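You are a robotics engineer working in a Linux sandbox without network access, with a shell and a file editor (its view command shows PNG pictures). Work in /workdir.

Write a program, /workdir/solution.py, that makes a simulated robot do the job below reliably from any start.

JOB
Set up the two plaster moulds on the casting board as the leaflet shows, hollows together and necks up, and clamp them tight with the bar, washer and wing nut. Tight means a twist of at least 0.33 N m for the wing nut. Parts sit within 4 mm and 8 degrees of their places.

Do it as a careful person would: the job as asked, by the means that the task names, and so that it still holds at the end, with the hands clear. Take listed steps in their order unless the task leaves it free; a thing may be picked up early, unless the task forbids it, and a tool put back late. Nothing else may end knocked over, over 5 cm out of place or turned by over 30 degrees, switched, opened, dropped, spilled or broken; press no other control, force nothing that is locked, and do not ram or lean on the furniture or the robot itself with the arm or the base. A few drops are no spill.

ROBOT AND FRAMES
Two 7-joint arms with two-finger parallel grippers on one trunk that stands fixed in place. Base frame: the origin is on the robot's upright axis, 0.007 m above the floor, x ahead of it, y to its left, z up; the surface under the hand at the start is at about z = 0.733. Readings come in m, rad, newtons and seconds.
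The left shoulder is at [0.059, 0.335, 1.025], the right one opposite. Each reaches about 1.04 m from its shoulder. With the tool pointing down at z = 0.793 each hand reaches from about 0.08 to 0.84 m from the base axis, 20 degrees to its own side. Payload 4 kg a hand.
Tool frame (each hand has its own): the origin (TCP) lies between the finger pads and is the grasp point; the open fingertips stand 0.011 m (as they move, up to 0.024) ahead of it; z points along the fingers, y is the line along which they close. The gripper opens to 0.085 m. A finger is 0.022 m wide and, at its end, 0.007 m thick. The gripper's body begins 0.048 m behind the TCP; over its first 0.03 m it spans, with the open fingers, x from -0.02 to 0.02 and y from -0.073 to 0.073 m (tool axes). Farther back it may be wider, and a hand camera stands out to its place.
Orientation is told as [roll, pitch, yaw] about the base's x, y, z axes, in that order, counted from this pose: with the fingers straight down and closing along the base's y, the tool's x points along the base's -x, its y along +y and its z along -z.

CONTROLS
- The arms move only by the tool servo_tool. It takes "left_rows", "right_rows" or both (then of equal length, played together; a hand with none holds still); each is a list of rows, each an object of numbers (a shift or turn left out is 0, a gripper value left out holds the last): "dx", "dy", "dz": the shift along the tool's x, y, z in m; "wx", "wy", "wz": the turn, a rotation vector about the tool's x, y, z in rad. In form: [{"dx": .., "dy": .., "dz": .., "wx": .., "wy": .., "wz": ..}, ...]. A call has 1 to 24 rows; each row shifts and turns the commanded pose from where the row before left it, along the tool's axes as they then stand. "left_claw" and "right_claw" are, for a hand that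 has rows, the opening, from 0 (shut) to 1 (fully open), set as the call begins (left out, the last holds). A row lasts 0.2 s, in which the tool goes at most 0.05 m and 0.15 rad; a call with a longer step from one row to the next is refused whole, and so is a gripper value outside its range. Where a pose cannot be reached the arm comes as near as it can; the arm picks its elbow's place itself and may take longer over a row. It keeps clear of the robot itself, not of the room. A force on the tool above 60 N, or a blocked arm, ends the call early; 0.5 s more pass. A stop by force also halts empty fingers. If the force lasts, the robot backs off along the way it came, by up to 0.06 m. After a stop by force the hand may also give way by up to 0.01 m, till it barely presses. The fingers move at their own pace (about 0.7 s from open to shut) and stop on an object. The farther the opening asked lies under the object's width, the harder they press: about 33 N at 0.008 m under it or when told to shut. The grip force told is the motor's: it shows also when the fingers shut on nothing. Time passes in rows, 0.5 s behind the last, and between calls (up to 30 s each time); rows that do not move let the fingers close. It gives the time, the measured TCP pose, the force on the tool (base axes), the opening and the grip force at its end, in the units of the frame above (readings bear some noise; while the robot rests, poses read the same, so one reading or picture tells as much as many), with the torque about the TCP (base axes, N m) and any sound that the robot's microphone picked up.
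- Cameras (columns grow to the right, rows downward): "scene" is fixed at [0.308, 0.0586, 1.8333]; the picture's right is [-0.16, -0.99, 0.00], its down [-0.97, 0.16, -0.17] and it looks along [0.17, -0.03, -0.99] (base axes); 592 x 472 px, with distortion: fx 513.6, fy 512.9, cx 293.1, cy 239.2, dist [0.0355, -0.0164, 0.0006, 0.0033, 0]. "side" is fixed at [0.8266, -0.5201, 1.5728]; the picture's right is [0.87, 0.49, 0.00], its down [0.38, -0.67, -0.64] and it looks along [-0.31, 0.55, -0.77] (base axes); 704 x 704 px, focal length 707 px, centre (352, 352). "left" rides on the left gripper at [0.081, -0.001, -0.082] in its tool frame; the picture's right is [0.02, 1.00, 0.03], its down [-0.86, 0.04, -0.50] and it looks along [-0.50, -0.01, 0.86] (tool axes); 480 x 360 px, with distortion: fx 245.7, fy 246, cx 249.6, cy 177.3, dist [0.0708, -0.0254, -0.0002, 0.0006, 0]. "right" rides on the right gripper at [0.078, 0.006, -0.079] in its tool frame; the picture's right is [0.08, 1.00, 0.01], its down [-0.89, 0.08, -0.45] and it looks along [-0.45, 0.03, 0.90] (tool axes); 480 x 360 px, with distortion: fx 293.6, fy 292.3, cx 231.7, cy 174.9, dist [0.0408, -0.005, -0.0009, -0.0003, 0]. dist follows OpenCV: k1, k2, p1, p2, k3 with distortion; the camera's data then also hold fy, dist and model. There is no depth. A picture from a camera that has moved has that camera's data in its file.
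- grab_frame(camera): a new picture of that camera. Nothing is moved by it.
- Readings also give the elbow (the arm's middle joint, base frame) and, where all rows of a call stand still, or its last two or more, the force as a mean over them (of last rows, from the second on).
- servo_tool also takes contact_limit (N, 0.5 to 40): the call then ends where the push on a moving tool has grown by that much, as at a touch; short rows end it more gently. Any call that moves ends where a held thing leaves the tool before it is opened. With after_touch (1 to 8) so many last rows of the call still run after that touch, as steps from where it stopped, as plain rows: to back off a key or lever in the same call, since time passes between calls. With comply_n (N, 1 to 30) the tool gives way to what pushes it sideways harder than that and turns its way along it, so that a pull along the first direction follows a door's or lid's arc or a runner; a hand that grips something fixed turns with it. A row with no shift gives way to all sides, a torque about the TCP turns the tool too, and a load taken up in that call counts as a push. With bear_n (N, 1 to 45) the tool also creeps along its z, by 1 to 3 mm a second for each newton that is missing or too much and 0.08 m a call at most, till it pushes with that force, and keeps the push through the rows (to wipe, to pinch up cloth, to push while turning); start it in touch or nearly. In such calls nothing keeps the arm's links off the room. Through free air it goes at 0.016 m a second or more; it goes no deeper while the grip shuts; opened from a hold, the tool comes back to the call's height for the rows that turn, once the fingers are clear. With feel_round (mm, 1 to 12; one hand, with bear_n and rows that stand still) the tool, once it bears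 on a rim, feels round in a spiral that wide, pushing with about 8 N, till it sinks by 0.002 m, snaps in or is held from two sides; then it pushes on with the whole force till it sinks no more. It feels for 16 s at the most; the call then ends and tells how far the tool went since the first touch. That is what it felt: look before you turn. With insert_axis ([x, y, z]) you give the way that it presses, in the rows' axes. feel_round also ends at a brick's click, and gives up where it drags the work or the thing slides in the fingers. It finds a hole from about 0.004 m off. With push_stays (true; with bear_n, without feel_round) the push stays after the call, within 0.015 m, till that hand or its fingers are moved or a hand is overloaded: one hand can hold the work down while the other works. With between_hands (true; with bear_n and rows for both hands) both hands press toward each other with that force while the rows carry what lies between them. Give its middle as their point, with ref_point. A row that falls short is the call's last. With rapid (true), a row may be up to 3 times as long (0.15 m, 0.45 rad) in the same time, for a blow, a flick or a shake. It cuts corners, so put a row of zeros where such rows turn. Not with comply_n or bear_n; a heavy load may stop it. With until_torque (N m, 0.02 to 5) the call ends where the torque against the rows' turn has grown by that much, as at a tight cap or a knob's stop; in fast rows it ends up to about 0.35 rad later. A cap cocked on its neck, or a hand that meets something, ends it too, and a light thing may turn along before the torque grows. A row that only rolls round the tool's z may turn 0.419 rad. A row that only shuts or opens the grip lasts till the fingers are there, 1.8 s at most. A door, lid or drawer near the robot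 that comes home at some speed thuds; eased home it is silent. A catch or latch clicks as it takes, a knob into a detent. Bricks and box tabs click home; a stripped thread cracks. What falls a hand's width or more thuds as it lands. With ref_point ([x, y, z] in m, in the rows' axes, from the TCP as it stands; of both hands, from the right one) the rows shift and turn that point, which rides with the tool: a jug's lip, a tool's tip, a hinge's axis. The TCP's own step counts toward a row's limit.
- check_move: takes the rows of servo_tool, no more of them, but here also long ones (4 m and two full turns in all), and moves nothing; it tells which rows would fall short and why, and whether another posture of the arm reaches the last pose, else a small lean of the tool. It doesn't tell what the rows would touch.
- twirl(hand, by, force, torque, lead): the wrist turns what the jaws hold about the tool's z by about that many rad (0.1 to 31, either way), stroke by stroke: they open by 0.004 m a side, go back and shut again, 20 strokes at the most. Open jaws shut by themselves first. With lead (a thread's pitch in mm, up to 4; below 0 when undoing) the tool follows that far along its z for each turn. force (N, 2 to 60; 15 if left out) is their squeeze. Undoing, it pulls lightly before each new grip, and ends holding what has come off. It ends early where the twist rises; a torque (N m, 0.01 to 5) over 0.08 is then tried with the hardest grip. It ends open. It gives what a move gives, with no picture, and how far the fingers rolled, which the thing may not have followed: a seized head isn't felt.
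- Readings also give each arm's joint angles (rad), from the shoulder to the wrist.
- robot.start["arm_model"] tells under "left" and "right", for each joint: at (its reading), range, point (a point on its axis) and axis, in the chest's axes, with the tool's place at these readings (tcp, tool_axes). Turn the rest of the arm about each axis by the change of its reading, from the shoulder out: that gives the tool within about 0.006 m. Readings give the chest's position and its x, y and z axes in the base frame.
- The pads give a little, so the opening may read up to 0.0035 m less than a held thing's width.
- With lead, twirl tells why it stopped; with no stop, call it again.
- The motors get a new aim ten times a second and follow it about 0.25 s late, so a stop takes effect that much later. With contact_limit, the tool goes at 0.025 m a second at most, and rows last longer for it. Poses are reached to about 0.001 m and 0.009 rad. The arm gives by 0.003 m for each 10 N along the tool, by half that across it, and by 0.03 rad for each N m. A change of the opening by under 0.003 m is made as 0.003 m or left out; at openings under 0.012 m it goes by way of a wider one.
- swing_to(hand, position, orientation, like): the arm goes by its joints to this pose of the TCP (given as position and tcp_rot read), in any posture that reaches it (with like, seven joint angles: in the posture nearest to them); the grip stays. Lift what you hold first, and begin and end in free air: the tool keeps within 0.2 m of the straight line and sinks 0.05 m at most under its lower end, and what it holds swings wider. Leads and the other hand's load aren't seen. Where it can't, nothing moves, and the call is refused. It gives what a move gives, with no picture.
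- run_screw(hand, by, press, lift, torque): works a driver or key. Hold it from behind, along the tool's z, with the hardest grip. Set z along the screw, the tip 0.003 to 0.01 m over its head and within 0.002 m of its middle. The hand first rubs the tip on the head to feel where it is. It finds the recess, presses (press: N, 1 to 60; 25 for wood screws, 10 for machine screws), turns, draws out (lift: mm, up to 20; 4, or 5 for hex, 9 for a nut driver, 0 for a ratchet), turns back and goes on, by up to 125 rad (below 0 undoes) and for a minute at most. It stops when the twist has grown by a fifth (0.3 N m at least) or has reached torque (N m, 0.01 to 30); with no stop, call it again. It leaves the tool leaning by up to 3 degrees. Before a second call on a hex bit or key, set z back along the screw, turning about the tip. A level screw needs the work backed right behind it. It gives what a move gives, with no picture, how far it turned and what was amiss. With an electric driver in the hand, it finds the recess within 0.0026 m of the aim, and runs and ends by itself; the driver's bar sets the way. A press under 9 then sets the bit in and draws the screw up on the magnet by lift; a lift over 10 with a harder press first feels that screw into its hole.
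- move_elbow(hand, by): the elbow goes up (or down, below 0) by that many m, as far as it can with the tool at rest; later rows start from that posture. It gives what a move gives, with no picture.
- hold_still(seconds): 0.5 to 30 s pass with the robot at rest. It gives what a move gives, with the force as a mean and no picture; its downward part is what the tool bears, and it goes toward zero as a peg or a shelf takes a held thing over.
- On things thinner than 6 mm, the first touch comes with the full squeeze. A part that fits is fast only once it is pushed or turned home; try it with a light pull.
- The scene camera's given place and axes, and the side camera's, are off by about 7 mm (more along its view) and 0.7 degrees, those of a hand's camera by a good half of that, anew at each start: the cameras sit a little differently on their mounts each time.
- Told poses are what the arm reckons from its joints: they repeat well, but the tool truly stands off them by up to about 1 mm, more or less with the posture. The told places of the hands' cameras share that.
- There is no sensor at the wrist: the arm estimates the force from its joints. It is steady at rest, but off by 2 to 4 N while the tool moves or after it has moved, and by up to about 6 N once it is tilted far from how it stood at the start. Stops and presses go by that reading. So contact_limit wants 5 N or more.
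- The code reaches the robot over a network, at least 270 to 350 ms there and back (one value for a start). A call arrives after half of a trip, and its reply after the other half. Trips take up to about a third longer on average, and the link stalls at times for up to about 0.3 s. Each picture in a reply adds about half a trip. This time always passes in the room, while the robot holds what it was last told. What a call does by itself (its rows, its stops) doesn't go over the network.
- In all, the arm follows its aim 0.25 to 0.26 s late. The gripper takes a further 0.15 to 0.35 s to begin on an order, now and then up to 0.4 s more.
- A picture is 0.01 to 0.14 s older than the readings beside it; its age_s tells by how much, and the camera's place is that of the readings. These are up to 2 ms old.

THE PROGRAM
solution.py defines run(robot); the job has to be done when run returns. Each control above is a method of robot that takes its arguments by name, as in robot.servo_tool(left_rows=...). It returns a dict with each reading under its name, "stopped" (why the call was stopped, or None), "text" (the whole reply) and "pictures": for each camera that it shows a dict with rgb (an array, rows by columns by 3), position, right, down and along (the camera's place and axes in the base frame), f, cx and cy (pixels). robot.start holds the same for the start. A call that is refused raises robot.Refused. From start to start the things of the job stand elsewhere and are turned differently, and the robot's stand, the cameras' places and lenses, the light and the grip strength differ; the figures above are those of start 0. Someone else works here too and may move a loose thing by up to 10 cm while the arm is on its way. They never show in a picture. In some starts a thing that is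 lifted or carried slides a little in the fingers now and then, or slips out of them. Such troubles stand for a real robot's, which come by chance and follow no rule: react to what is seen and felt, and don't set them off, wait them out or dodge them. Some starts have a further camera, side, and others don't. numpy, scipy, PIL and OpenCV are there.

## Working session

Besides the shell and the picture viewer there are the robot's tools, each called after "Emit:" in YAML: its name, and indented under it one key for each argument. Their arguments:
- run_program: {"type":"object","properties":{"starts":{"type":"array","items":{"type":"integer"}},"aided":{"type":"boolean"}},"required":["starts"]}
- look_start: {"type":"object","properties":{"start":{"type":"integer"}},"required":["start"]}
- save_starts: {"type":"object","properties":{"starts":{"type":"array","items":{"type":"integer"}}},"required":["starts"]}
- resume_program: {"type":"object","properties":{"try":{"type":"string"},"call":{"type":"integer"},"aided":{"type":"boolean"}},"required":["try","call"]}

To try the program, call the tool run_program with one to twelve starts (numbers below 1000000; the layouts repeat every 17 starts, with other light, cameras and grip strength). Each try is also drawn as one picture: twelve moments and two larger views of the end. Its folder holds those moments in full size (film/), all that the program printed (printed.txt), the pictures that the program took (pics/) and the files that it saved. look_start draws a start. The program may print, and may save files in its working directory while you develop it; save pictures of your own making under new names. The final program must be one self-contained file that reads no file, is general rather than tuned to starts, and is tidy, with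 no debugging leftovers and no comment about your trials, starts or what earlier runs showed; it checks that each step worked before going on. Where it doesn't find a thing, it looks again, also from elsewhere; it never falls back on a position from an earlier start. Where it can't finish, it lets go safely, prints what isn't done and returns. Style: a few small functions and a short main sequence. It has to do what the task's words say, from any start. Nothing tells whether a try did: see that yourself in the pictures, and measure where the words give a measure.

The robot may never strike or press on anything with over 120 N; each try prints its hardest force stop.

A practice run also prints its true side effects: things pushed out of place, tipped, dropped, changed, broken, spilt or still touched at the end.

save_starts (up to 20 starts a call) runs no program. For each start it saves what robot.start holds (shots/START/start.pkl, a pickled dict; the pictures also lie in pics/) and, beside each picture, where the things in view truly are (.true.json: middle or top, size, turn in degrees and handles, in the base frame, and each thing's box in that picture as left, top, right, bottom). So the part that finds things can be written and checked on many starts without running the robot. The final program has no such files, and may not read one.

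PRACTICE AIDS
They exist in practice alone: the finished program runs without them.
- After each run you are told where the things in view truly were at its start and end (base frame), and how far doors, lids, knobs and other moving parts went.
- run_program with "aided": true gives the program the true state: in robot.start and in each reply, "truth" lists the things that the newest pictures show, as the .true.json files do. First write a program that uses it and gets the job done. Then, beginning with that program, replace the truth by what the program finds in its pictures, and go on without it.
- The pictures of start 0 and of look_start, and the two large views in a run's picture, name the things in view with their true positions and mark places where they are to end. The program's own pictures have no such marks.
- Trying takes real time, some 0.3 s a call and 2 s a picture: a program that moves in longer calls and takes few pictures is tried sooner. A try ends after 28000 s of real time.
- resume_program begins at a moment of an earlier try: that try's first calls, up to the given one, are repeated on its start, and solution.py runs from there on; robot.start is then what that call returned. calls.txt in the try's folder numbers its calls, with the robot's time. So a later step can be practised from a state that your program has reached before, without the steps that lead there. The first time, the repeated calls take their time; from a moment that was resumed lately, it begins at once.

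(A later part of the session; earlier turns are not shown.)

```bash
cd /workdir && wc -l src/*.py && cat src/f_arm.py
```

```text
   73 src/a_geometry.py
  194 src/b_shape.py
  161 src/d_view.py
  317 src/e_search.py
  135 src/f_arm.py
  133 src/g_plan.py
  232 src/h_bench.py
  272 src/i_work.py
 1517 total
# ---------------------------------------------------------------- the arms

DOWN = np.diag([-1.0, 1.0, -1.0, 1.0])
UPPER_ARM, FOREARM, HAND = 0.4208, 0.3143, 0.3095
WIDE_OPEN = 0.085


class Stuck(Exception):
    """The job can't go on."""


class Dropped(Exception):
    """The held thing has left the fingers."""


class Arm:
    def __init__(self, robot, name):
        self.robot, self.name = robot, name
        self.side = 1 if name == "left" else -1
        self.shoulder = np.add(robot.start["chest position"], robot.start["arm_model"][name]["point"][1])
        self.correction = np.eye(4)     # how its camera sits against the told place
        self.holding = 0.0              # the width of what it holds
        self.tried = []                 # the tool poses of its grasps since a part was last seated
        self.read(robot.start)

    def read(self, reply):
        """Takes in a reply's readings; the commanded pose is taken to be the measured one."""
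        self.pose = shift(*reply[self.name + "_position"])
        self.pose[:3, :3] = Rotation.from_euler("xyz", reply[self.name + "_tcp_rot"]).as_matrix() @ DOWN[:3, :3]
        self.aim = self.pose.copy()
        self.opening = reply[self.name + "_opening"]
        self.joints = reply[self.name + "_joint angles"]
        self.twist = reply[self.name + "_ft_torque"][2]
        self.reply = reply
        if self.opening < self.holding - 8 * MM:
            self.holding = 0.0
            raise Dropped("a part has left the fingers")

    def call(self, control, **arguments):
        self.read(getattr(self.robot, control)(hand=self.name, **arguments))

    def posture(self, poses):
        """The joint angles, with the elbow up, for a tool pose or an array of them."""
        wrist = poses[..., :3, 3] - HAND * poses[..., :3, 2] - self.shoulder
        span, way = np.minimum(norm(wrist), UPPER_ARM + FOREARM - 1e-6)[..., None], unit(wrist)
        along = np.minimum((UPPER_ARM ** 2 - FOREARM ** 2 + span ** 2) / (2 * span), UPPER_ARM)
        upper = along * way + np.sqrt(UPPER_ARM ** 2 - along ** 2) * unit(UP - way * way[..., 2:])
        fore, upper, elbow_axis = unit(span * way - upper), unit(upper), unit(np.cross(UP, way))
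        wrist_axis = np.cross(fore, poses[..., :3, 2])
        x, y, z = (dot(fore, poses[..., :3, k]) for k in range(3))
        return np.array([-self.side * np.arctan2(way[..., 1], way[..., 0]),
                         np.arctan2(dot(upper, np.cross(elbow_axis, UP)), upper[..., 2]),
                         0 * x, np.arccos(np.clip(dot(upper, fore), -1, 1)),
                         self.side * np.arctan2(dot(np.cross(elbow_axis, wrist_axis), fore), dot(elbow_axis, wrist_axis)),
                         np.arccos(np.clip(z, -1, 1)), -self.side * np.arctan2(y, x)])

    def strain(self, poses):
        """A cost for how near tool poses bring the joints to their limits; infinite out of reach."""
        swivel, _, _, elbow, twist, bend, roll = np.abs(self.posture(poses))
        cost = np.maximum(0.75 - elbow, 0) + np.maximum(elbow - 2.3, 0) + 2 * np.maximum(roll - 2.75, 0)
        within = (swivel < 2) & (elbow > 0.48) & (elbow < 2.45) & (twist < 2.6) & (bend > 0.25) & (bend < 1.9)
        return np.where(within, cost, np.inf)

    def leaned(self, pose):
        """The pose, tilted about the TCP as little as brings it within reach."""
        axis = unit(np.cross(UP, pose[:3, 3] - self.shoulder)) @ pose[:3, :3]
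        tilted = (pose @ turn(*(axis * angle)) for angle in sorted(np.linspace(-0.7, 0.7, 57), key=abs))
        return next((other for other in tilted if self.strain(other) < np.inf), pose)

    def swing(self, goal, detours=2):
        """Goes to the goal by the joints, ending with the elbow up; failing that, by way of an upright pose."""
        angles = Rotation.from_matrix((goal @ DOWN)[:3, :3]).as_euler("xyz")
        try:
            self.call("swing_to", position=goal[:3, 3].tolist(), orientation=angles.tolist(),
                      like=np.clip(self.posture(goal), -2.9, 2.9).tolist())
        except self.robot.Refused:
            if not detours:
                raise
            yaw = bearing(2 * self.shoulder - goal[:3, 3] - self.pose[:3, 3])
            height = max(goal[2, 3], self.pose[2, 3]) + 0.04
            self.swing(level(*self.shoulder[:2], height, yaw) @ shift(-0.45) @ DOWN, detours - 1)
            self.swing(goal, detours - 1)

    def move(self, goal, step=0.03, swing=0.12, opening=None, **options):
        """Moves in a straight line; tells whether it got there without a stop."""
        way, spin = goal[:3, 3] - self.aim[:3, 3], rotvec(inv(self.aim) @ goal)
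        count = int(max(norm(way) / step, norm(spin) / swing)) + 1
        poses = [shift(*(way * t)) @ self.aim @ turn(*(spin * t)) for t in np.linspace(0, 1, count + 1)]
        steps = [inv(a) @ b for a, b in zip(poses, poses[1:])]
        if not self.play([[*step[:3, 3], *rotvec(step)] for step in steps], opening, **options):
            return False
        miss = inv(self.pose) @ goal
        arrived = norm(miss[:3, 3]) < 3 * MM and norm(rotvec(miss)) < 0.03
        if arrived:
            self.aim = self.pose @ nudge(0.5 * np.concatenate([miss[:3, 3], rotvec(miss)]))
        return arrived

    def play(self, steps, opening=None, **options):
        """Plays rows of shifts and turns in the tool's axes; tells whether they ran without a stop."""
        rows = [dict(zip(("dx", "dy", "dz", "wx", "wy", "wz"), map(float, step))) for step in steps]
        if opening is not None:
            options[self.name + "_claw"] = float(np.clip(opening / WIDE_OPEN, 0, 1))
        for first in range(0, len(rows), 24):
            self.read(self.robot.servo_tool(**{self.name + "_rows": rows[first:first + 24]}, **options))
            if self.reply["stopped"]:
                return False
        return True

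    def roll(self, angle, rows, **options):
        return self.play([[0, 0, 0, 0, 0, angle / rows]] * rows, **options)

    def creep(self, goal, step=0.02, force=7):
        """Moves slowly, and stops at a touch."""
        return self.move(goal, step, contact_limit=force)

    def feel_table(self, width):
        """Touches the table with the open fingertips, and rises so far that they will shut just clear of it."""
        self.creep(shift(z=-0.015) @ self.aim, step=1.2 * MM, force=6)
        growth = (tip_ahead(width) - tip_ahead(self.opening)) * -self.pose[2, 2]
        self.move(shift(z=growth + 0.5 * MM) @ self.pose)

    def grip(self, width):
        """Shuts on a thing of that width; tells whether it is there."""
        self.play([np.zeros(6)], width - 0.012)
        self.holding = width if abs(self.opening + MM - width) < 3.5 * MM else 0.0
        return self.holding > 0

    def release(self, opening):
        self.holding = 0.0
        self.play([np.zeros(6)], opening)

    def look(self):
        return View(self.robot.grab_frame(camera=self.name)["pictures"][self.name], self)
```

```bash
cd /workdir && cat src/i_work.py
```

```text
# ---------------------------------------------------------------- carrying parts

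def direct_move(bench, relief, thing, seats):
    """The cheapest move of a thing straight into one of the seats."""
    moves = [(best_move(bench.arms, relief, thing, seat.goals()), seat) for seat in seats if thing.upright()]
    return cheapest(dataclasses.replace(move, seat=seat) for move, seat in moves if move and move.cost < 2)


def side_move(bench, thing, seats):
    """The cheapest move that stands a thing where it can go on into a seat, else lays it where it can be stood up."""
    shape, relief = thing.shape, bench.relief(but=thing)
    sides = [rest @ turn(z=k * shape.period) for rest in shape.rests[1:] for k in range(1 + (shape.period < 4))]
    stands, lies = (free_places(relief, bench.area, shape, rests) for rests in (shape.leans, sides))

    def seating(goal):
        move = direct_move(bench, relief, Thing(shape, level(*goal[:2, 3], bench.table, yaw_of(goal))), seats)
        return move.cost if move else 3.0

    def standing_up(goal):
        return 0.0 if best_move(bench.arms, relief, Thing(shape, goal), stands[:72]) else 3.0 - goal[2, 2]

    return (best_move(bench.arms, relief, thing, stands, seating)
            or not thing.upright() and best_move(bench.arms, relief, thing, lies, standing_up))


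def clearing_move(bench, thing, part):
    """The cheapest move that takes a thing away from a part that it is in the way of."""
    relief = bench.relief(but=thing)
    return best_move(bench.arms, relief, thing, free_places(relief, bench.area, thing.shape, [np.eye(4)]),
                     lambda goal: 20 * max(0.25 - norm(goal[:3, 3] - part.middle()), 0))


def next_move(bench, seats):
    """A move into one of the seats, else one that brings a part nearer to that, else one that clears the way."""
    parts = [thing for thing in bench.loose if thing.shape is seats[0].shape]
    neighbours = sorted(bench.loose, key=lambda thing: norm(thing.middle() - parts[0].middle()))[1:3]
    move = (cheapest(direct_move(bench, bench.relief(but=part), part, seats) for part in parts)
            or cheapest(side_move(bench, part, seats) for part in parts)
            or next(filter(None, (clearing_move(bench, thing, parts[0]) for thing in neighbours)), None))
    if not move:
        raise Stuck(f"no hand can get at the {seats[0].shape.name}")
    log_move(move)  # DEV
    return move


def pick(bench, move):
    """Takes the thing, looking again on the way down; tells whether it is in the hand."""
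    arm, thing, planned = move.arm, move.thing, move.thing.pose

    def still_there():
        bench.review(arm.look(), thing)
        if bench.board_gone(bench.views[-1]):
            log("BOARD GONE")  # DEV
            return bench.inspect()
        return (not bench.missing() and thing in bench.loose and apart(thing.shape, planned, thing.pose) < 8 * MM
                and bench.relief(but=thing).admits(shift(z=MM) @ thing.pose @ move.grasp, move.width, move.gap / 2))

    arm.tried.append(planned @ move.grasp)
    bench.travel(arm, planned @ move.grasp)
    if not still_there():
        return False
    hover = shift(z=max(0.06, bench.table + 0.12 - (planned @ move.grasp)[2, 3]))
    arm.move(arm.leaned(hover @ thing.pose @ move.grasp), opening=move.width + 2 * move.gap)
    if not (still_there() and lower(arm, thing.pose @ move.grasp) and still_there()):
        return False
    arm.creep(thing.pose @ move.grasp)
    if thing.shape.name == ("washer" if thing.upright() else "wing nut"):
        arm.feel_table(move.width)
    if not arm.grip(move.width):
        arm.release(move.width + 2 * move.gap)
        return False
    bench.loose.remove(thing)
    bench.views = []
    return True


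def lower(arm, tool):
    """Creeps to a pose, going on once after a stop, as the force reading may be off."""
    return arm.creep(tool) or arm.creep(tool, step=3 * MM)


def look_holding(move):
    """Takes a picture and refits the held thing's pose in the hand from it."""
    view = move.arm.look()
    grasp = held_pose(view, move.thing.shape, move.grasp)
    move.grasp = move.grasp if grasp is None else grasp
    log_held(view, move)  # DEV
    view.near.append((move.thing.shape.boxes + [[-2 * MM], [2 * MM]], view.tool @ inv(move.grasp)))
    return view


def height_over(move, place):
    return (move.arm.pose @ inv(move.grasp))[2, 3] - place[2, 3]


def let_go(bench, move):
    move.arm.release(move.width + 0.012)
    move.arm.move(move.arm.leaned(shift(z=0.06) @ move.arm.pose), step=0.015)
    bench.views = [move.arm.look()]


def set_down(bench, move, places):
    """Sets the held thing on the table, at the first of the places where it gets all the way down."""
    for place in places:
        bench.travel(move.arm, place @ move.grasp, move)
        look_holding(move)
        if lower(move.arm, shift(z=8 * MM) @ place @ move.grasp):
            move.arm.creep(place @ move.grasp, step=2 * MM)
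        if height_over(move, place) < 0.012:
            let_go(bench, move)
            return bench.find_missing()
    raise Stuck(f"the {move.thing.shape.name} can't be set down")


def approach(bench, move):
    """Brings the held part just over the mouth of its seat; tells whether the pictures showed the seat."""
    arm, seat = move.arm, move.seat
    spin, views = inv(seat.pose()) @ move.goal, []
    aside = 4 * MM if seat.shape.period > 4 else 0.0        # a half comes down clear of its mate
    bench.travel(arm, move.goal @ move.grasp @ shift(-0.03, 0.055), move)
    for _ in range(2):
        views.append(look_holding(move))
        share = track(views, seat.group, bench.things())
        log_track(views[-1], seat, share, bench)  # DEV
        if share < FOUND:
            return False
        move.goal = seat.pose() @ spin
        if arm.pose[2, 3] > (move.goal @ move.grasp)[2, 3] + seat.mouth + 0.015:
            tool = move.goal @ shift(aside, 0, seat.mouth + 8 * MM) @ move.grasp
            arm.move(arm.leaned(shift(z=arm.pose[2, 3] - tool[2, 3]) @ tool), step=0.02)
            lower(arm, tool)
    arm.creep(move.goal @ shift(aside / 4, 0, seat.mouth + 2 * MM) @ move.grasp)
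    return True


def insert(bench, move):
    """Lowers the held part into its seat; tells whether it went all the way."""
    for _ in range(3):
        if not approach(bench, move):
            break
        for force in (7, 11):
            move.arm.creep(shift(z=-2.5 * MM) @ move.goal @ move.grasp, step=2 * MM, force=force)
            log("   over seat %.1f" % (height_over(move, move.goal) * 1000), move.arm.reply["stopped"])  # DEV
            if height_over(move, move.goal) < 3.5 * MM:
                return True
    return False


def deliver(bench, move):
    """Brings the held thing to its goal. A part that won't go into its seat is put back, to be taken anew."""
    if not move.seat:
        set_down(bench, move, [move.goal, move.thing.pose])
    elif insert(bench, move):
        let_go(bench, move)
        move.seat.fill(move.goal)
        for arm in bench.arms:
            arm.tried = []
        if not bench.sits(bench.views, move.seat.part):
            bench.inspect()
    else:
        set_down(bench, move, [move.thing.pose])
        bench.inspect()


def carry(bench, move):
    """Makes one move. A thing that falls over the board may have gone into its seat, or have upset the moulds."""
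    try:
        if pick(bench, move):
            deliver(bench, move)
    except Dropped:
        log("DROPPED")  # DEV
        where = move.arm.pose @ inv(move.grasp)
        bench.look_from(move.arm, move.arm.pose)
        if move.seat and norm(where[:2, 3] - move.goal[:2, 3]) < 0.01:
            move.seat.fill(move.goal)
        if np.all(np.abs(inv(bench.board.pose) @ where)[:2, 3] < bench.board.shape.size[:2] / 2 + 0.02):
            bench.inspect()


def assemble(bench):
    """Fills the seats in the leaflet's order."""
    tries = collections.Counter()
    while seats := bench.next_seats():
        checkpoint(bench)  # DEV
        name = seats[0].shape.name
        tries[name] += 1
        if tries[name] > 20:
            raise Stuck(f"a {name} won't go into its place")
        bench.seek()
        carry(bench, next_move(bench, seats))


# ---------------------------------------------------------------- the wing nut

TIGHT = 0.6         # N m: the 0.33 asked for, and as much again as the arm's reckoning of the twist may be off
BEARING = 24        # N: the push on the nut that keeps the board from turning along
WING_LAG = 0.48     # rad: how far the pads slip round the hub before their edges drive the wings


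def roll_left(tool, end):
    return (yaw_of(inv(tool) @ end) + 0.5) % (2 * np.pi) - 0.5


def stroke(arm, hub, end):
    """Turns the nut on till the hand is at the end pose or the nut is tight; returns the twist that it took."""
    idle = arm.twist
    if not arm.grip(hub):
        raise Stuck("the fingers don't shut on the wing nut's hub")
    checked = not arm.roll(roll_left(arm.pose, end), 24, bear_n=BEARING, until_torque=0.5)
    for _ in range(45):
        if not checked and (roll_left(arm.pose, end) < 0.05 or arm.twist - idle > TIGHT + 0.1):
            break
        checked = not arm.roll(0.1, 4, bear_n=BEARING)
    loaded = arm.twist
    arm.release(0.06)
    twist = loaded - arm.twist
    arm.play([[0, 0, -0.02, 0, 0, 0]])      # the push has left the commanded pose deeper than the tool
    return twist


def tighten(bench):
    """Screws the nut down half a turn at a time, held by its hub with the wings between the fingers."""
    washer, nut = (step[0].part for step in bench.steps[-2:])
    hub = 0.95 * nut.shape.size[0]
    tool = nut.pose @ level(0, 0, tip_ahead(hub) - 1.5 * MM, np.pi / 2) @ DOWN
    arm = min(bench.arms, key=lambda arm: norm(tool[:3, 3] - arm.shoulder))
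    end = tool @ turn(z=np.pi / 2 - arm.side * arm.posture(tool)[6])
    angle = 1 + (roll_left(tool, end) - 1) % np.pi
    bench.travel(arm, end @ turn(z=-angle))
    for _ in range(24):
        arm.move(end @ turn(z=-angle), step=0.01, opening=0.06)
        twist = stroke(arm, hub, end)
        log_nut(arm, twist)  # DEV
        if twist > TIGHT:
            break
        angle = roll_left(arm.pose, end)
        if angle < 1:
            angle += np.pi
            arm.roll(-np.pi, 8)
    else:
        raise Stuck("the wing nut doesn't get tight")
    arm.move(shift(z=0.04) @ arm.pose)
    views, height = [arm.look()], washer.pose[2, 3] + washer.shape.size[2]
    track(views, [bench.board], bench.things())
    nut.pose = level(*bench.board.pose[:2, 3], height, yaw_of(arm.pose) + np.pi / 2 + WING_LAG)
    if not bench.sits(views, nut, spin=0.3):
        raise Stuck("the wing nut is tight, but doesn't show down on the washer")


def withdraw(bench, arm):
    """Lowers whatever the hand still holds till it rests, lets go, and parks."""
    with contextlib.suppress(Dropped):
        if arm.holding:
            arm.creep(shift(z=bench.table - arm.pose[2, 3]) @ arm.pose)
    arm.release(arm.opening + 0.02)
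    with contextlib.suppress(arm.robot.Refused):
        bench.park(arm)


def run(robot):
    bench = Bench(robot)
    try:
        take_stock(bench)
        assemble(bench)
        tighten(bench)
        print("Done: both moulds are set up and clamped tight.")
    except (Stuck, Dropped, robot.Refused) as reason:
        left = [seat.shape.name for step in bench.steps for seat in step if not seat.part]
        print(f"Not done, as {reason}. Still to do: {', '.join([*left, 'tightening'] if bench.steps else ['all'])}.")
    finally:
        for arm in sorted(bench.arms, key=lambda arm: -arm.holding):
            withdraw(bench, arm)
```

```bash
cd /workdir && cat src/g_plan.py src/h_bench.py
```

```text
# ---------------------------------------------------------------- choosing grasps

class Relief:
    """The height of what stands at each spot of the table, a little widened."""
    CELL = 2 * MM

    def __init__(self, things, table):
        self.table, self.heights = table, np.full((900, 600), table, np.float32)
        boxes = [box for thing in things for box in apply(thing.pose, corners(thing.shape.boxes))]
        for box in sorted(boxes, key=lambda box: box[:, 2].max()):
            cv2.fillConvexPoly(self.heights, cv2.convexHull(self.cells(box)), box[:, 2].max())
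        self.heights[:, :int(0.16 / self.CELL)] = 0.89      # the robot's own chest
        self.heights = cv2.dilate(self.heights, np.ones((3, 3)))

    def cells(self, points):
        return np.clip(np.round(points[..., :2] / self.CELL) + [0, 450], 0, [599, 899]).astype(np.int32)

    def at(self, points, values=None):
        column, row = self.cells(points).T
        return (self.heights if values is None else values)[row, column]

    def admits(self, tool, width, gap):
        """Whether the hand can come down to there, with that gap beside a thing of that width."""
        points = apply(tool, hand_points(width, gap))
        return np.all(points[:, 2] > self.at(points) + 0.8 * MM)

    def room(self, area):
        """How far each spot lies from anything that stands and from the rim of the area."""
        inside = cv2.fillConvexPoly(np.zeros(self.heights.shape, np.uint8), cv2.convexHull(self.cells(area)), 1)
        return cv2.distanceTransform(inside * (self.heights < self.table + MM), cv2.DIST_L2, 5) * self.CELL


@functools.cache
def hand_points(width, gap):
    """Points all over the hand as it shuts from the gap to the width, with a margin behind the fingertips."""
    opening = min(width + 2 * gap, WIDE_OPEN + 0.01)
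    points = []
    for low, high in [*hand_boxes(width)[:6], *hand_boxes(opening)[:6], *hand_boxes(width, 5 * MM)[6:]]:
        counts = np.ceil((high - low) / (9 * MM)).astype(int)
        grid = np.array(list(itertools.product(*(np.linspace(0, 1, count + 1) for count in counts))))
        points.append(low + (high - low) * grid[((grid == 0) | (grid == 1)).any(1)])
    return np.concatenate(points)


@functools.cache
def grasps_of(shape):
    """Tool poses on the shape from all sides and at several depths, with their widths and costs."""
    grasps = []
    for way, (width, height, bite), cost in shape.pinches:
        depths = [(shift(aside, 0, bite - back - tip_ahead(width)), cost + 30 * back + 10 * abs(aside))
                  for back in np.arange(0, max(bite - MM, MM), MM) for aside in np.array([0, -5, 5, -8, 8]) * MM]
        for flip, pitch in itertools.product((0, np.pi), np.radians(np.arange(0, 360, 5))):
            approach = shift(z=height) @ way @ turn(z=flip) @ turn(y=pitch) @ DOWN
            if apply(inv(approach @ depths[0][0]), shape.edges[:, 0])[:, 2].min() > -0.044:
                grasps += [(approach @ depth, width, price) for depth, price in depths]
    return tuple(map(np.array, zip(*grasps)))


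def effort(arm, tools, widths, table):
    """The cost of each tool pose: infinite where it is tilted too far, or the hand meets the table."""
    sideways, across, down = tools[:, 2, :3].T
    tilt = np.arccos(np.clip(-down, -1, 1))
    lowest = np.min([tip_ahead(widths) * down - 0.011 * abs(sideways),
                     -0.067 * down - 0.061 * sideways, -0.067 * down + 0.108 * sideways], 0)
    fine = (abs(across) < 0.65) & (tilt < 1.25) & (tools[:, 2, 3] + lowest > table + 0.8 * MM)
    cost = np.full(len(tools), np.inf)
    cost[fine] = arm.strain(tools[fine]) + 0.3 * tilt[fine] + 0.5 * tilt[fine] ** 2
    return cost


@dataclasses.dataclass
class Move:
    """One carry: which arm takes which thing, how, and where to."""
    cost: float
    arm: Arm
    thing: Thing
    grasp: np.ndarray       # the tool's pose in the thing's frame
    width: float
    gap: float              # between each open finger and the thing
    goal: np.ndarray
    seat: object = None


def cheapest(moves):
    return min((move for move in moves if move), key=lambda move: move.cost, default=None)


def best_move(arms, relief, thing, goals, onward=lambda goal: 0.0):
    """The cheapest way to carry a thing to one of the goals, each a cost and a pose, or None.

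    onward(goal) is the cost of going on from there.
    """
    grasps, widths, costs = grasps_of(thing.shape)
    best, bound = None, np.inf

    @functools.cache
    def gap(k):
        return next((gap for gap in (9 * MM, 4 * MM) if relief.admits(thing.pose @ grasps[k], widths[k], 1.3 * gap)), 0)

    for arm in arms:
        taking = costs + effort(arm, thing.pose @ grasps, widths, relief.table)
        taking += sum(0.25 * (norm(norm(thing.pose @ grasps - tool)) < 0.4) for tool in arm.tried)
        for price, goal in goals:
            usable, later = np.flatnonzero(taking + price < bound), None
            totals = taking[usable] + price + effort(arm, goal @ grasps[usable], widths[usable], relief.table)
            for total, k in sorted(zip(totals[totals < bound], usable[totals < bound])):
                if total + (later or 0) >= bound:
                    break
                if not gap(k):
                    taking[k] = np.inf
                elif relief.admits(goal @ grasps[k], widths[k], 6 * MM):
                    later = onward(goal) if later is None else later
                    total += later + 0.3 * (gap(k) < 5 * MM)
                    if total < bound:
                        best, bound = Move(total, arm, thing, grasps[k], widths[k], gap(k), goal), total
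    return best


def free_places(relief, area, shape, rests):
    """Poses in which the shape can be let go on free parts of the table, each with a cost."""
    room = relief.room(area)
    left, places = np.minimum(room, 0.1), []
    for _ in range(14):
        column, row = cv2.minMaxLoc(left + room / 100)[3]
        cv2.circle(left, (column, row), 40, -1, -1)
        for rest, yaw in itertools.product(rests, np.arange(12) * np.pi / 6):
            pose = level(column * relief.CELL, (row - 450) * relief.CELL, 0, yaw) @ resting(shape, rest, relief.table)
            around = relief.at(apply(pose, shape.edges[::3, 0]), room).min()
            if around > 0.012:
                places.append((8 * max(0.07 - around, 0), pose))
    return sorted(places, key=lambda place: place[0])


# ---------------------------------------------------------------- what stands where

@dataclasses.dataclass(eq=False)
class Seat:
    """Where a part belongs: a pose on the first of a group of things that move as one."""
    shape: Shape
    group: list
    offset: np.ndarray
    mouth: float            # how far above the seat the part meets what guides it
    joins: list             # the group that the part belongs to once it is seated
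    part: Thing = None

    def pose(self):
        return self.group[0].pose @ self.offset

    def goals(self):
        """The poses in which the part may sit."""
        count = 16 if self.shape.size[0] < 0.03 else round(2 * np.pi / self.shape.period)
        return [(0.0, self.pose() @ turn(z=2 * np.pi * k / count)) for k in range(count)]

    def fill(self, pose):
        self.part = Thing(self.shape, twin(self.shape, pose, self.pose()))
        self.joins.append(self.part)

    def vacate(self):
        self.joins.remove(self.part)
        self.part = None


class Bench:
    """The arms, and what is known of the things on the table."""

    def __init__(self, robot):
        self.arms = [Arm(robot, "left"), Arm(robot, "right")]
        self.table, self.steps, self.area = ROUGH_TABLE, [], None
        self.board = self.leaflet = None
        self.loose = []     # parts still to be fetched
        self.views = []     # pictures since anything was last moved
        self.random = np.random.default_rng(0)

    def assembly(self):
        return [thing for thing in (self.board, *(seat.part for step in self.steps for seat in step)) if thing]

    def things(self, but=None):
        return [thing for thing in (*self.assembly(), self.leaflet, *self.loose) if thing and thing is not but]

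    def relief(self, but=None):
        return Relief(self.things(but), self.table)

    def next_seats(self):
        """The open seats of the first step that isn't done."""
        return next(filter(None, ([seat for seat in step if not seat.part] for step in self.steps)), [])

    def missing(self):
        shapes = [seat.shape for step in self.steps for seat in step if not seat.part]
        for thing in self.loose:
            shapes.remove(thing.shape)
        return shapes

    def travel(self, arm, tool, load=None):
        """Rises, and swings to a pose over the tool pose, with the hand and its load above all on the way."""
        for other in self.arms:
            if other is not arm and other.pose[1, 3] * other.side < 0.57:
                self.park(other)
        self.cross(arm, tool, load)

    def cross(self, arm, tool, load=None):
        ends = [complex(*(pose[:2, 3] - arm.shoulder[:2])) for pose in (arm.pose, tool)]
        arc = np.geomspace(*ends, 30)[:, None] + np.outer([0.04, 0.08, 0.12], np.exp(1j * np.arange(19) / 3)).ravel()
        below = self.relief().at(np.stack([arc.real, arc.imag], -1) + arm.shoulder[:2]).max()
        points = hand_points(WIDE_OPEN / 2, 0)
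        if load:
            points = np.concatenate([points, apply(inv(load.grasp), load.thing.shape.edges[:, 0])])
        sag = 0.03 if max(arm.pose[2, 2], tool[2, 2]) < -0.9 else 0.06
        clear = max(below, self.table + (self.board.shape.size[2] if self.leaflet else 0.26)) + sag
        start, end = (shift(z=max(clear - apply(pose, points)[:, 2].min(), 0)) @ pose for pose in (arm.pose, tool))
        if start[2, 3] > arm.pose[2, 3] + 0.06:
            arm.move(shift(z=0.03) @ arm.aim, step=0.015)
        if start[2, 3] > arm.pose[2, 3] + 5 * MM:
            arm.move(arm.leaned(start))
        arm.swing(arm.leaned(end))

    def park(self, arm):
        self.cross(arm, level(0.3, 0.58 * arm.side, self.table + 0.31, -arm.side * np.pi / 2) @ DOWN)

    def look_from(self, arm, tool):
        self.travel(arm, tool)
        if arm.opening < WIDE_OPEN - MM:
            arm.release(WIDE_OPEN)
        self.views.append(arm.look())
        return self.views[-1]

    def survey(self, scatter=0.0):
        """Takes pictures of the whole table; with scatter, from other places than before."""
        for arm in self.arms:
            for x, y in ((0.38, 0.52), (0.4, 0.15), (0.58, 0.22), (0.6, 0.52)):
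                spot = [x, y * arm.side, self.table + 0.315, -arm.side * np.pi / 2]
                spot += scatter * self.random.uniform(-1, 1, 4) * [0.06, 0.1, 0, 1.2]
                self.look_from(arm, level(*spot) @ DOWN)

    def look_round(self):
        """Takes pictures of the board from three sides with each hand."""
        for arm, (spin, tilt) in itertools.product(self.arms[::-1], ((1.1, 0.2), (np.pi, 0.0), (5.2, 0.2))):
            yaw = bearing(self.board.middle() - arm.shoulder) + spin * arm.side
            self.look_from(arm, level(*(self.board.pose[:3, 3] + 0.24 * UP), yaw) @ turn(y=tilt) @ DOWN)
        return self.views[-6:]

    def find_missing(self):
        found = find_things(self.views, self.missing(), self.table, self.things())
        log_found(found)  # DEV
        self.loose += found

    def seek(self):
        """Looks for the parts whose places aren't known, from more and more places."""
        for attempt, scatter in enumerate((0.2, None, 1.0, 1.0)):
            if self.missing():
                self.survey(scatter) if scatter else self.look_round()
                self.find_missing()
            for shape in self.missing() if attempt else ():
                self.loose += find_propped(self.views, shape, self.table, self.assembly(), self.things())
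                log("propped?"), log_found(self.loose[-1:])  # DEV
        if self.missing():
            raise Stuck(f"a {self.missing()[0].name} is nowhere to be seen")

    def sits(self, views, part, spin=0.01):
        """Whether the views show a part within 4 mm and 8 degrees of where it is meant to be."""
        def place(x):
            return [part.pose @ shift(z=part.shape.size[2]) @ nudge(x) @ shift(z=-part.shape.size[2])] * len(views)

        sightings = [(view, part.shape, self.things(but=part)) for view in views]
        x, share = fit(sightings, place, [2 * MM, 2 * MM, 0.3 * MM, 0.005, 0.005, spin if part.shape.period else 1e-4])
        log_seated(self, views, part, x, share)  # DEV
        return share > PLAIN and norm(x[:3]) < 4 * MM and norm(x[3:]) < max(np.radians(8), 2 * spin)

    def inspect(self):
        """After a mishap, looks anew where the board stands and whether the latest parts are in their seats."""
        board, views = self.board, self.look_round()
        if track(views, [board], self.things()) < PLAIN:
            self.views = views
            self.survey()
            found = find_board(self.views, board.shape, [self.table], rise=0.5 * MM)
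            if not found:
                raise Stuck("the casting board is nowhere to be seen")
            change = twin(board.shape, found.pose, board.pose) @ inv(board.pose)
            for thing in self.assembly():
                thing.pose = change @ thing.pose
            views = self.look_round()
        for seat in [seat for step in self.steps for seat in step if seat.part][:-5:-1]:
            if not self.sits(views, seat.part):
                seat.vacate()

    def refit(self, view, thing, thorough):
        """The best reading of a loose thing from a new view; if thorough, also of how it lies."""
        shape, others = thing.shape, self.things(but=thing)
        best = settle([view], shape, thing.pose, others, reaches=(7, 5, 3, 2, 2))
        STATE["scores"] = best.score, best.share  # DEV
        best.score, best.credit = max(best.score, best.share - 0.1), 1.07 * best.credit
        rests = [thing.pose] if best.score < CERTAIN else []
        if thorough and view.shows(shape, thing.pose, others) > 0.9:
            rests += [resting(shape, rest, self.table) for rest in shape.rests]
        rivals = [rival for rest in rests for rival in guesses([view], shape, rest, [thing.middle()], others)]
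        return ranked([best, *(rival for rival in rivals if rival.score > 0.85 * LIKELY[shape.stuff])])[0]

    def review(self, view, wanted):
        """Refits the things near the wanted one; forgets those that have gone."""
        self.views.append(view)
        for thing in list(self.loose):
            shape, near = thing.shape, norm(thing.middle() - wanted.middle()) < 0.22
            if near and view.shows(shape, thing.pose, self.things(but=thing)) > (0.5 if thing is wanted else 0.9):
                best = self.refit(view, thing, thorough=thing is wanted)
                log_review(thing, best, thing is wanted, view)  # DEV
                if best.score < 0.85 * LIKELY[shape.stuff]:
                    self.loose.remove(thing)
                    self.views = [view]
                elif thing is wanted or apart(shape, thing.pose, best.pose) > 5 * MM and best.score > CERTAIN:
                    thing.pose = twin(shape, best.pose, thing.pose)

    def board_gone(self, view):
        board = Thing(self.board.shape, self.board.pose)
        others = self.things(but=self.board)
        return view.shows(board.shape, board.pose, others) > 0.4 and track([view], [board], others) < FOUND


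def leaflet_steps(board, scale):
    """The seats of all parts, step by step as the leaflet shows them."""
    foot, half, collar, bar, washer, nut = shapes = [
        foot_shape(), half_shape(), collar_shape(), bar_shape(), washer_shape(), nut_shape()]
    for shape in shapes:
        shape.rescale(scale)

    def seat(shape, group, x, z, mouth, yaw=0.0, joins=None):
        offset = level(x * scale * MM, 0, z * scale * MM, yaw)
        return Seat(shape, group, offset, mouth * scale * MM, group if joins is None else joins)

    base, moulds = [board], ([], [])
    return [[seat(foot, base, x, 20.3, 6.3, joins=mould) for x, mould in zip((-66, 66), moulds)],
            [seat(half, mould, 19.1, 15.8, 9.2) for mould in moulds],
            [seat(half, mould, -19.1, 15.8, 9.2, np.pi) for mould in moulds],
            [seat(collar, mould, 0, 91.9, 9.2) for mould in moulds],
            [seat(bar, base, 0, 137.6, 38.3, joins=[])],
            [seat(washer, base, 0, 151.9, 24, joins=[])],
            [seat(nut, base, 0, 167, 8.9, joins=[])]]


def take_stock(bench):
    """Finds the board and the leaflet, calibrates the cameras on the board, and then finds the parts."""
    for attempt in range(3):
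        bench.views, bench.leaflet = [], None
        bench.survey(scatter=min(attempt, 1))
        board = bench.board = find_board(bench.views, board_shape(), ROUGH_TABLE + np.array([-0.012, 0.012]), 0.02)
        bench.leaflet = board and find_leaflet(bench.views, board.pose[2, 3])
        if not bench.leaflet:
            continue
        bench.table = board.pose[2, 3]
        views = [view for view in bench.views if view.shows(board.shape, board.pose) > 0.6] + bench.look_round()
        board.pose, scale, share = calibrate(views, bench.arms, board.shape, board.pose)
        log("calibrated", board.pose[:3, 3] * 1000, scale, share)  # DEV
        for view in bench.views:
            view.pose = view.told @ view.arm.correction
        board.shape.rescale(scale)
        if share > SURE and not any(map(bench.board_gone, views)):
            bench.table, bench.steps = board.pose[2, 3], leaflet_steps(board, scale)
            bench.leaflet = find_leaflet(bench.views, bench.table) or bench.leaflet
            bench.find_missing()
            bench.seek()
            bench.area = np.concatenate([apply(t.pose, corners(t.shape.boxes)[0]) for t in bench.things()])
            return
        for arm in bench.arms:
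            arm.correction = np.eye(4)
    raise Stuck("the casting board or the leaflet is nowhere to be seen")
```

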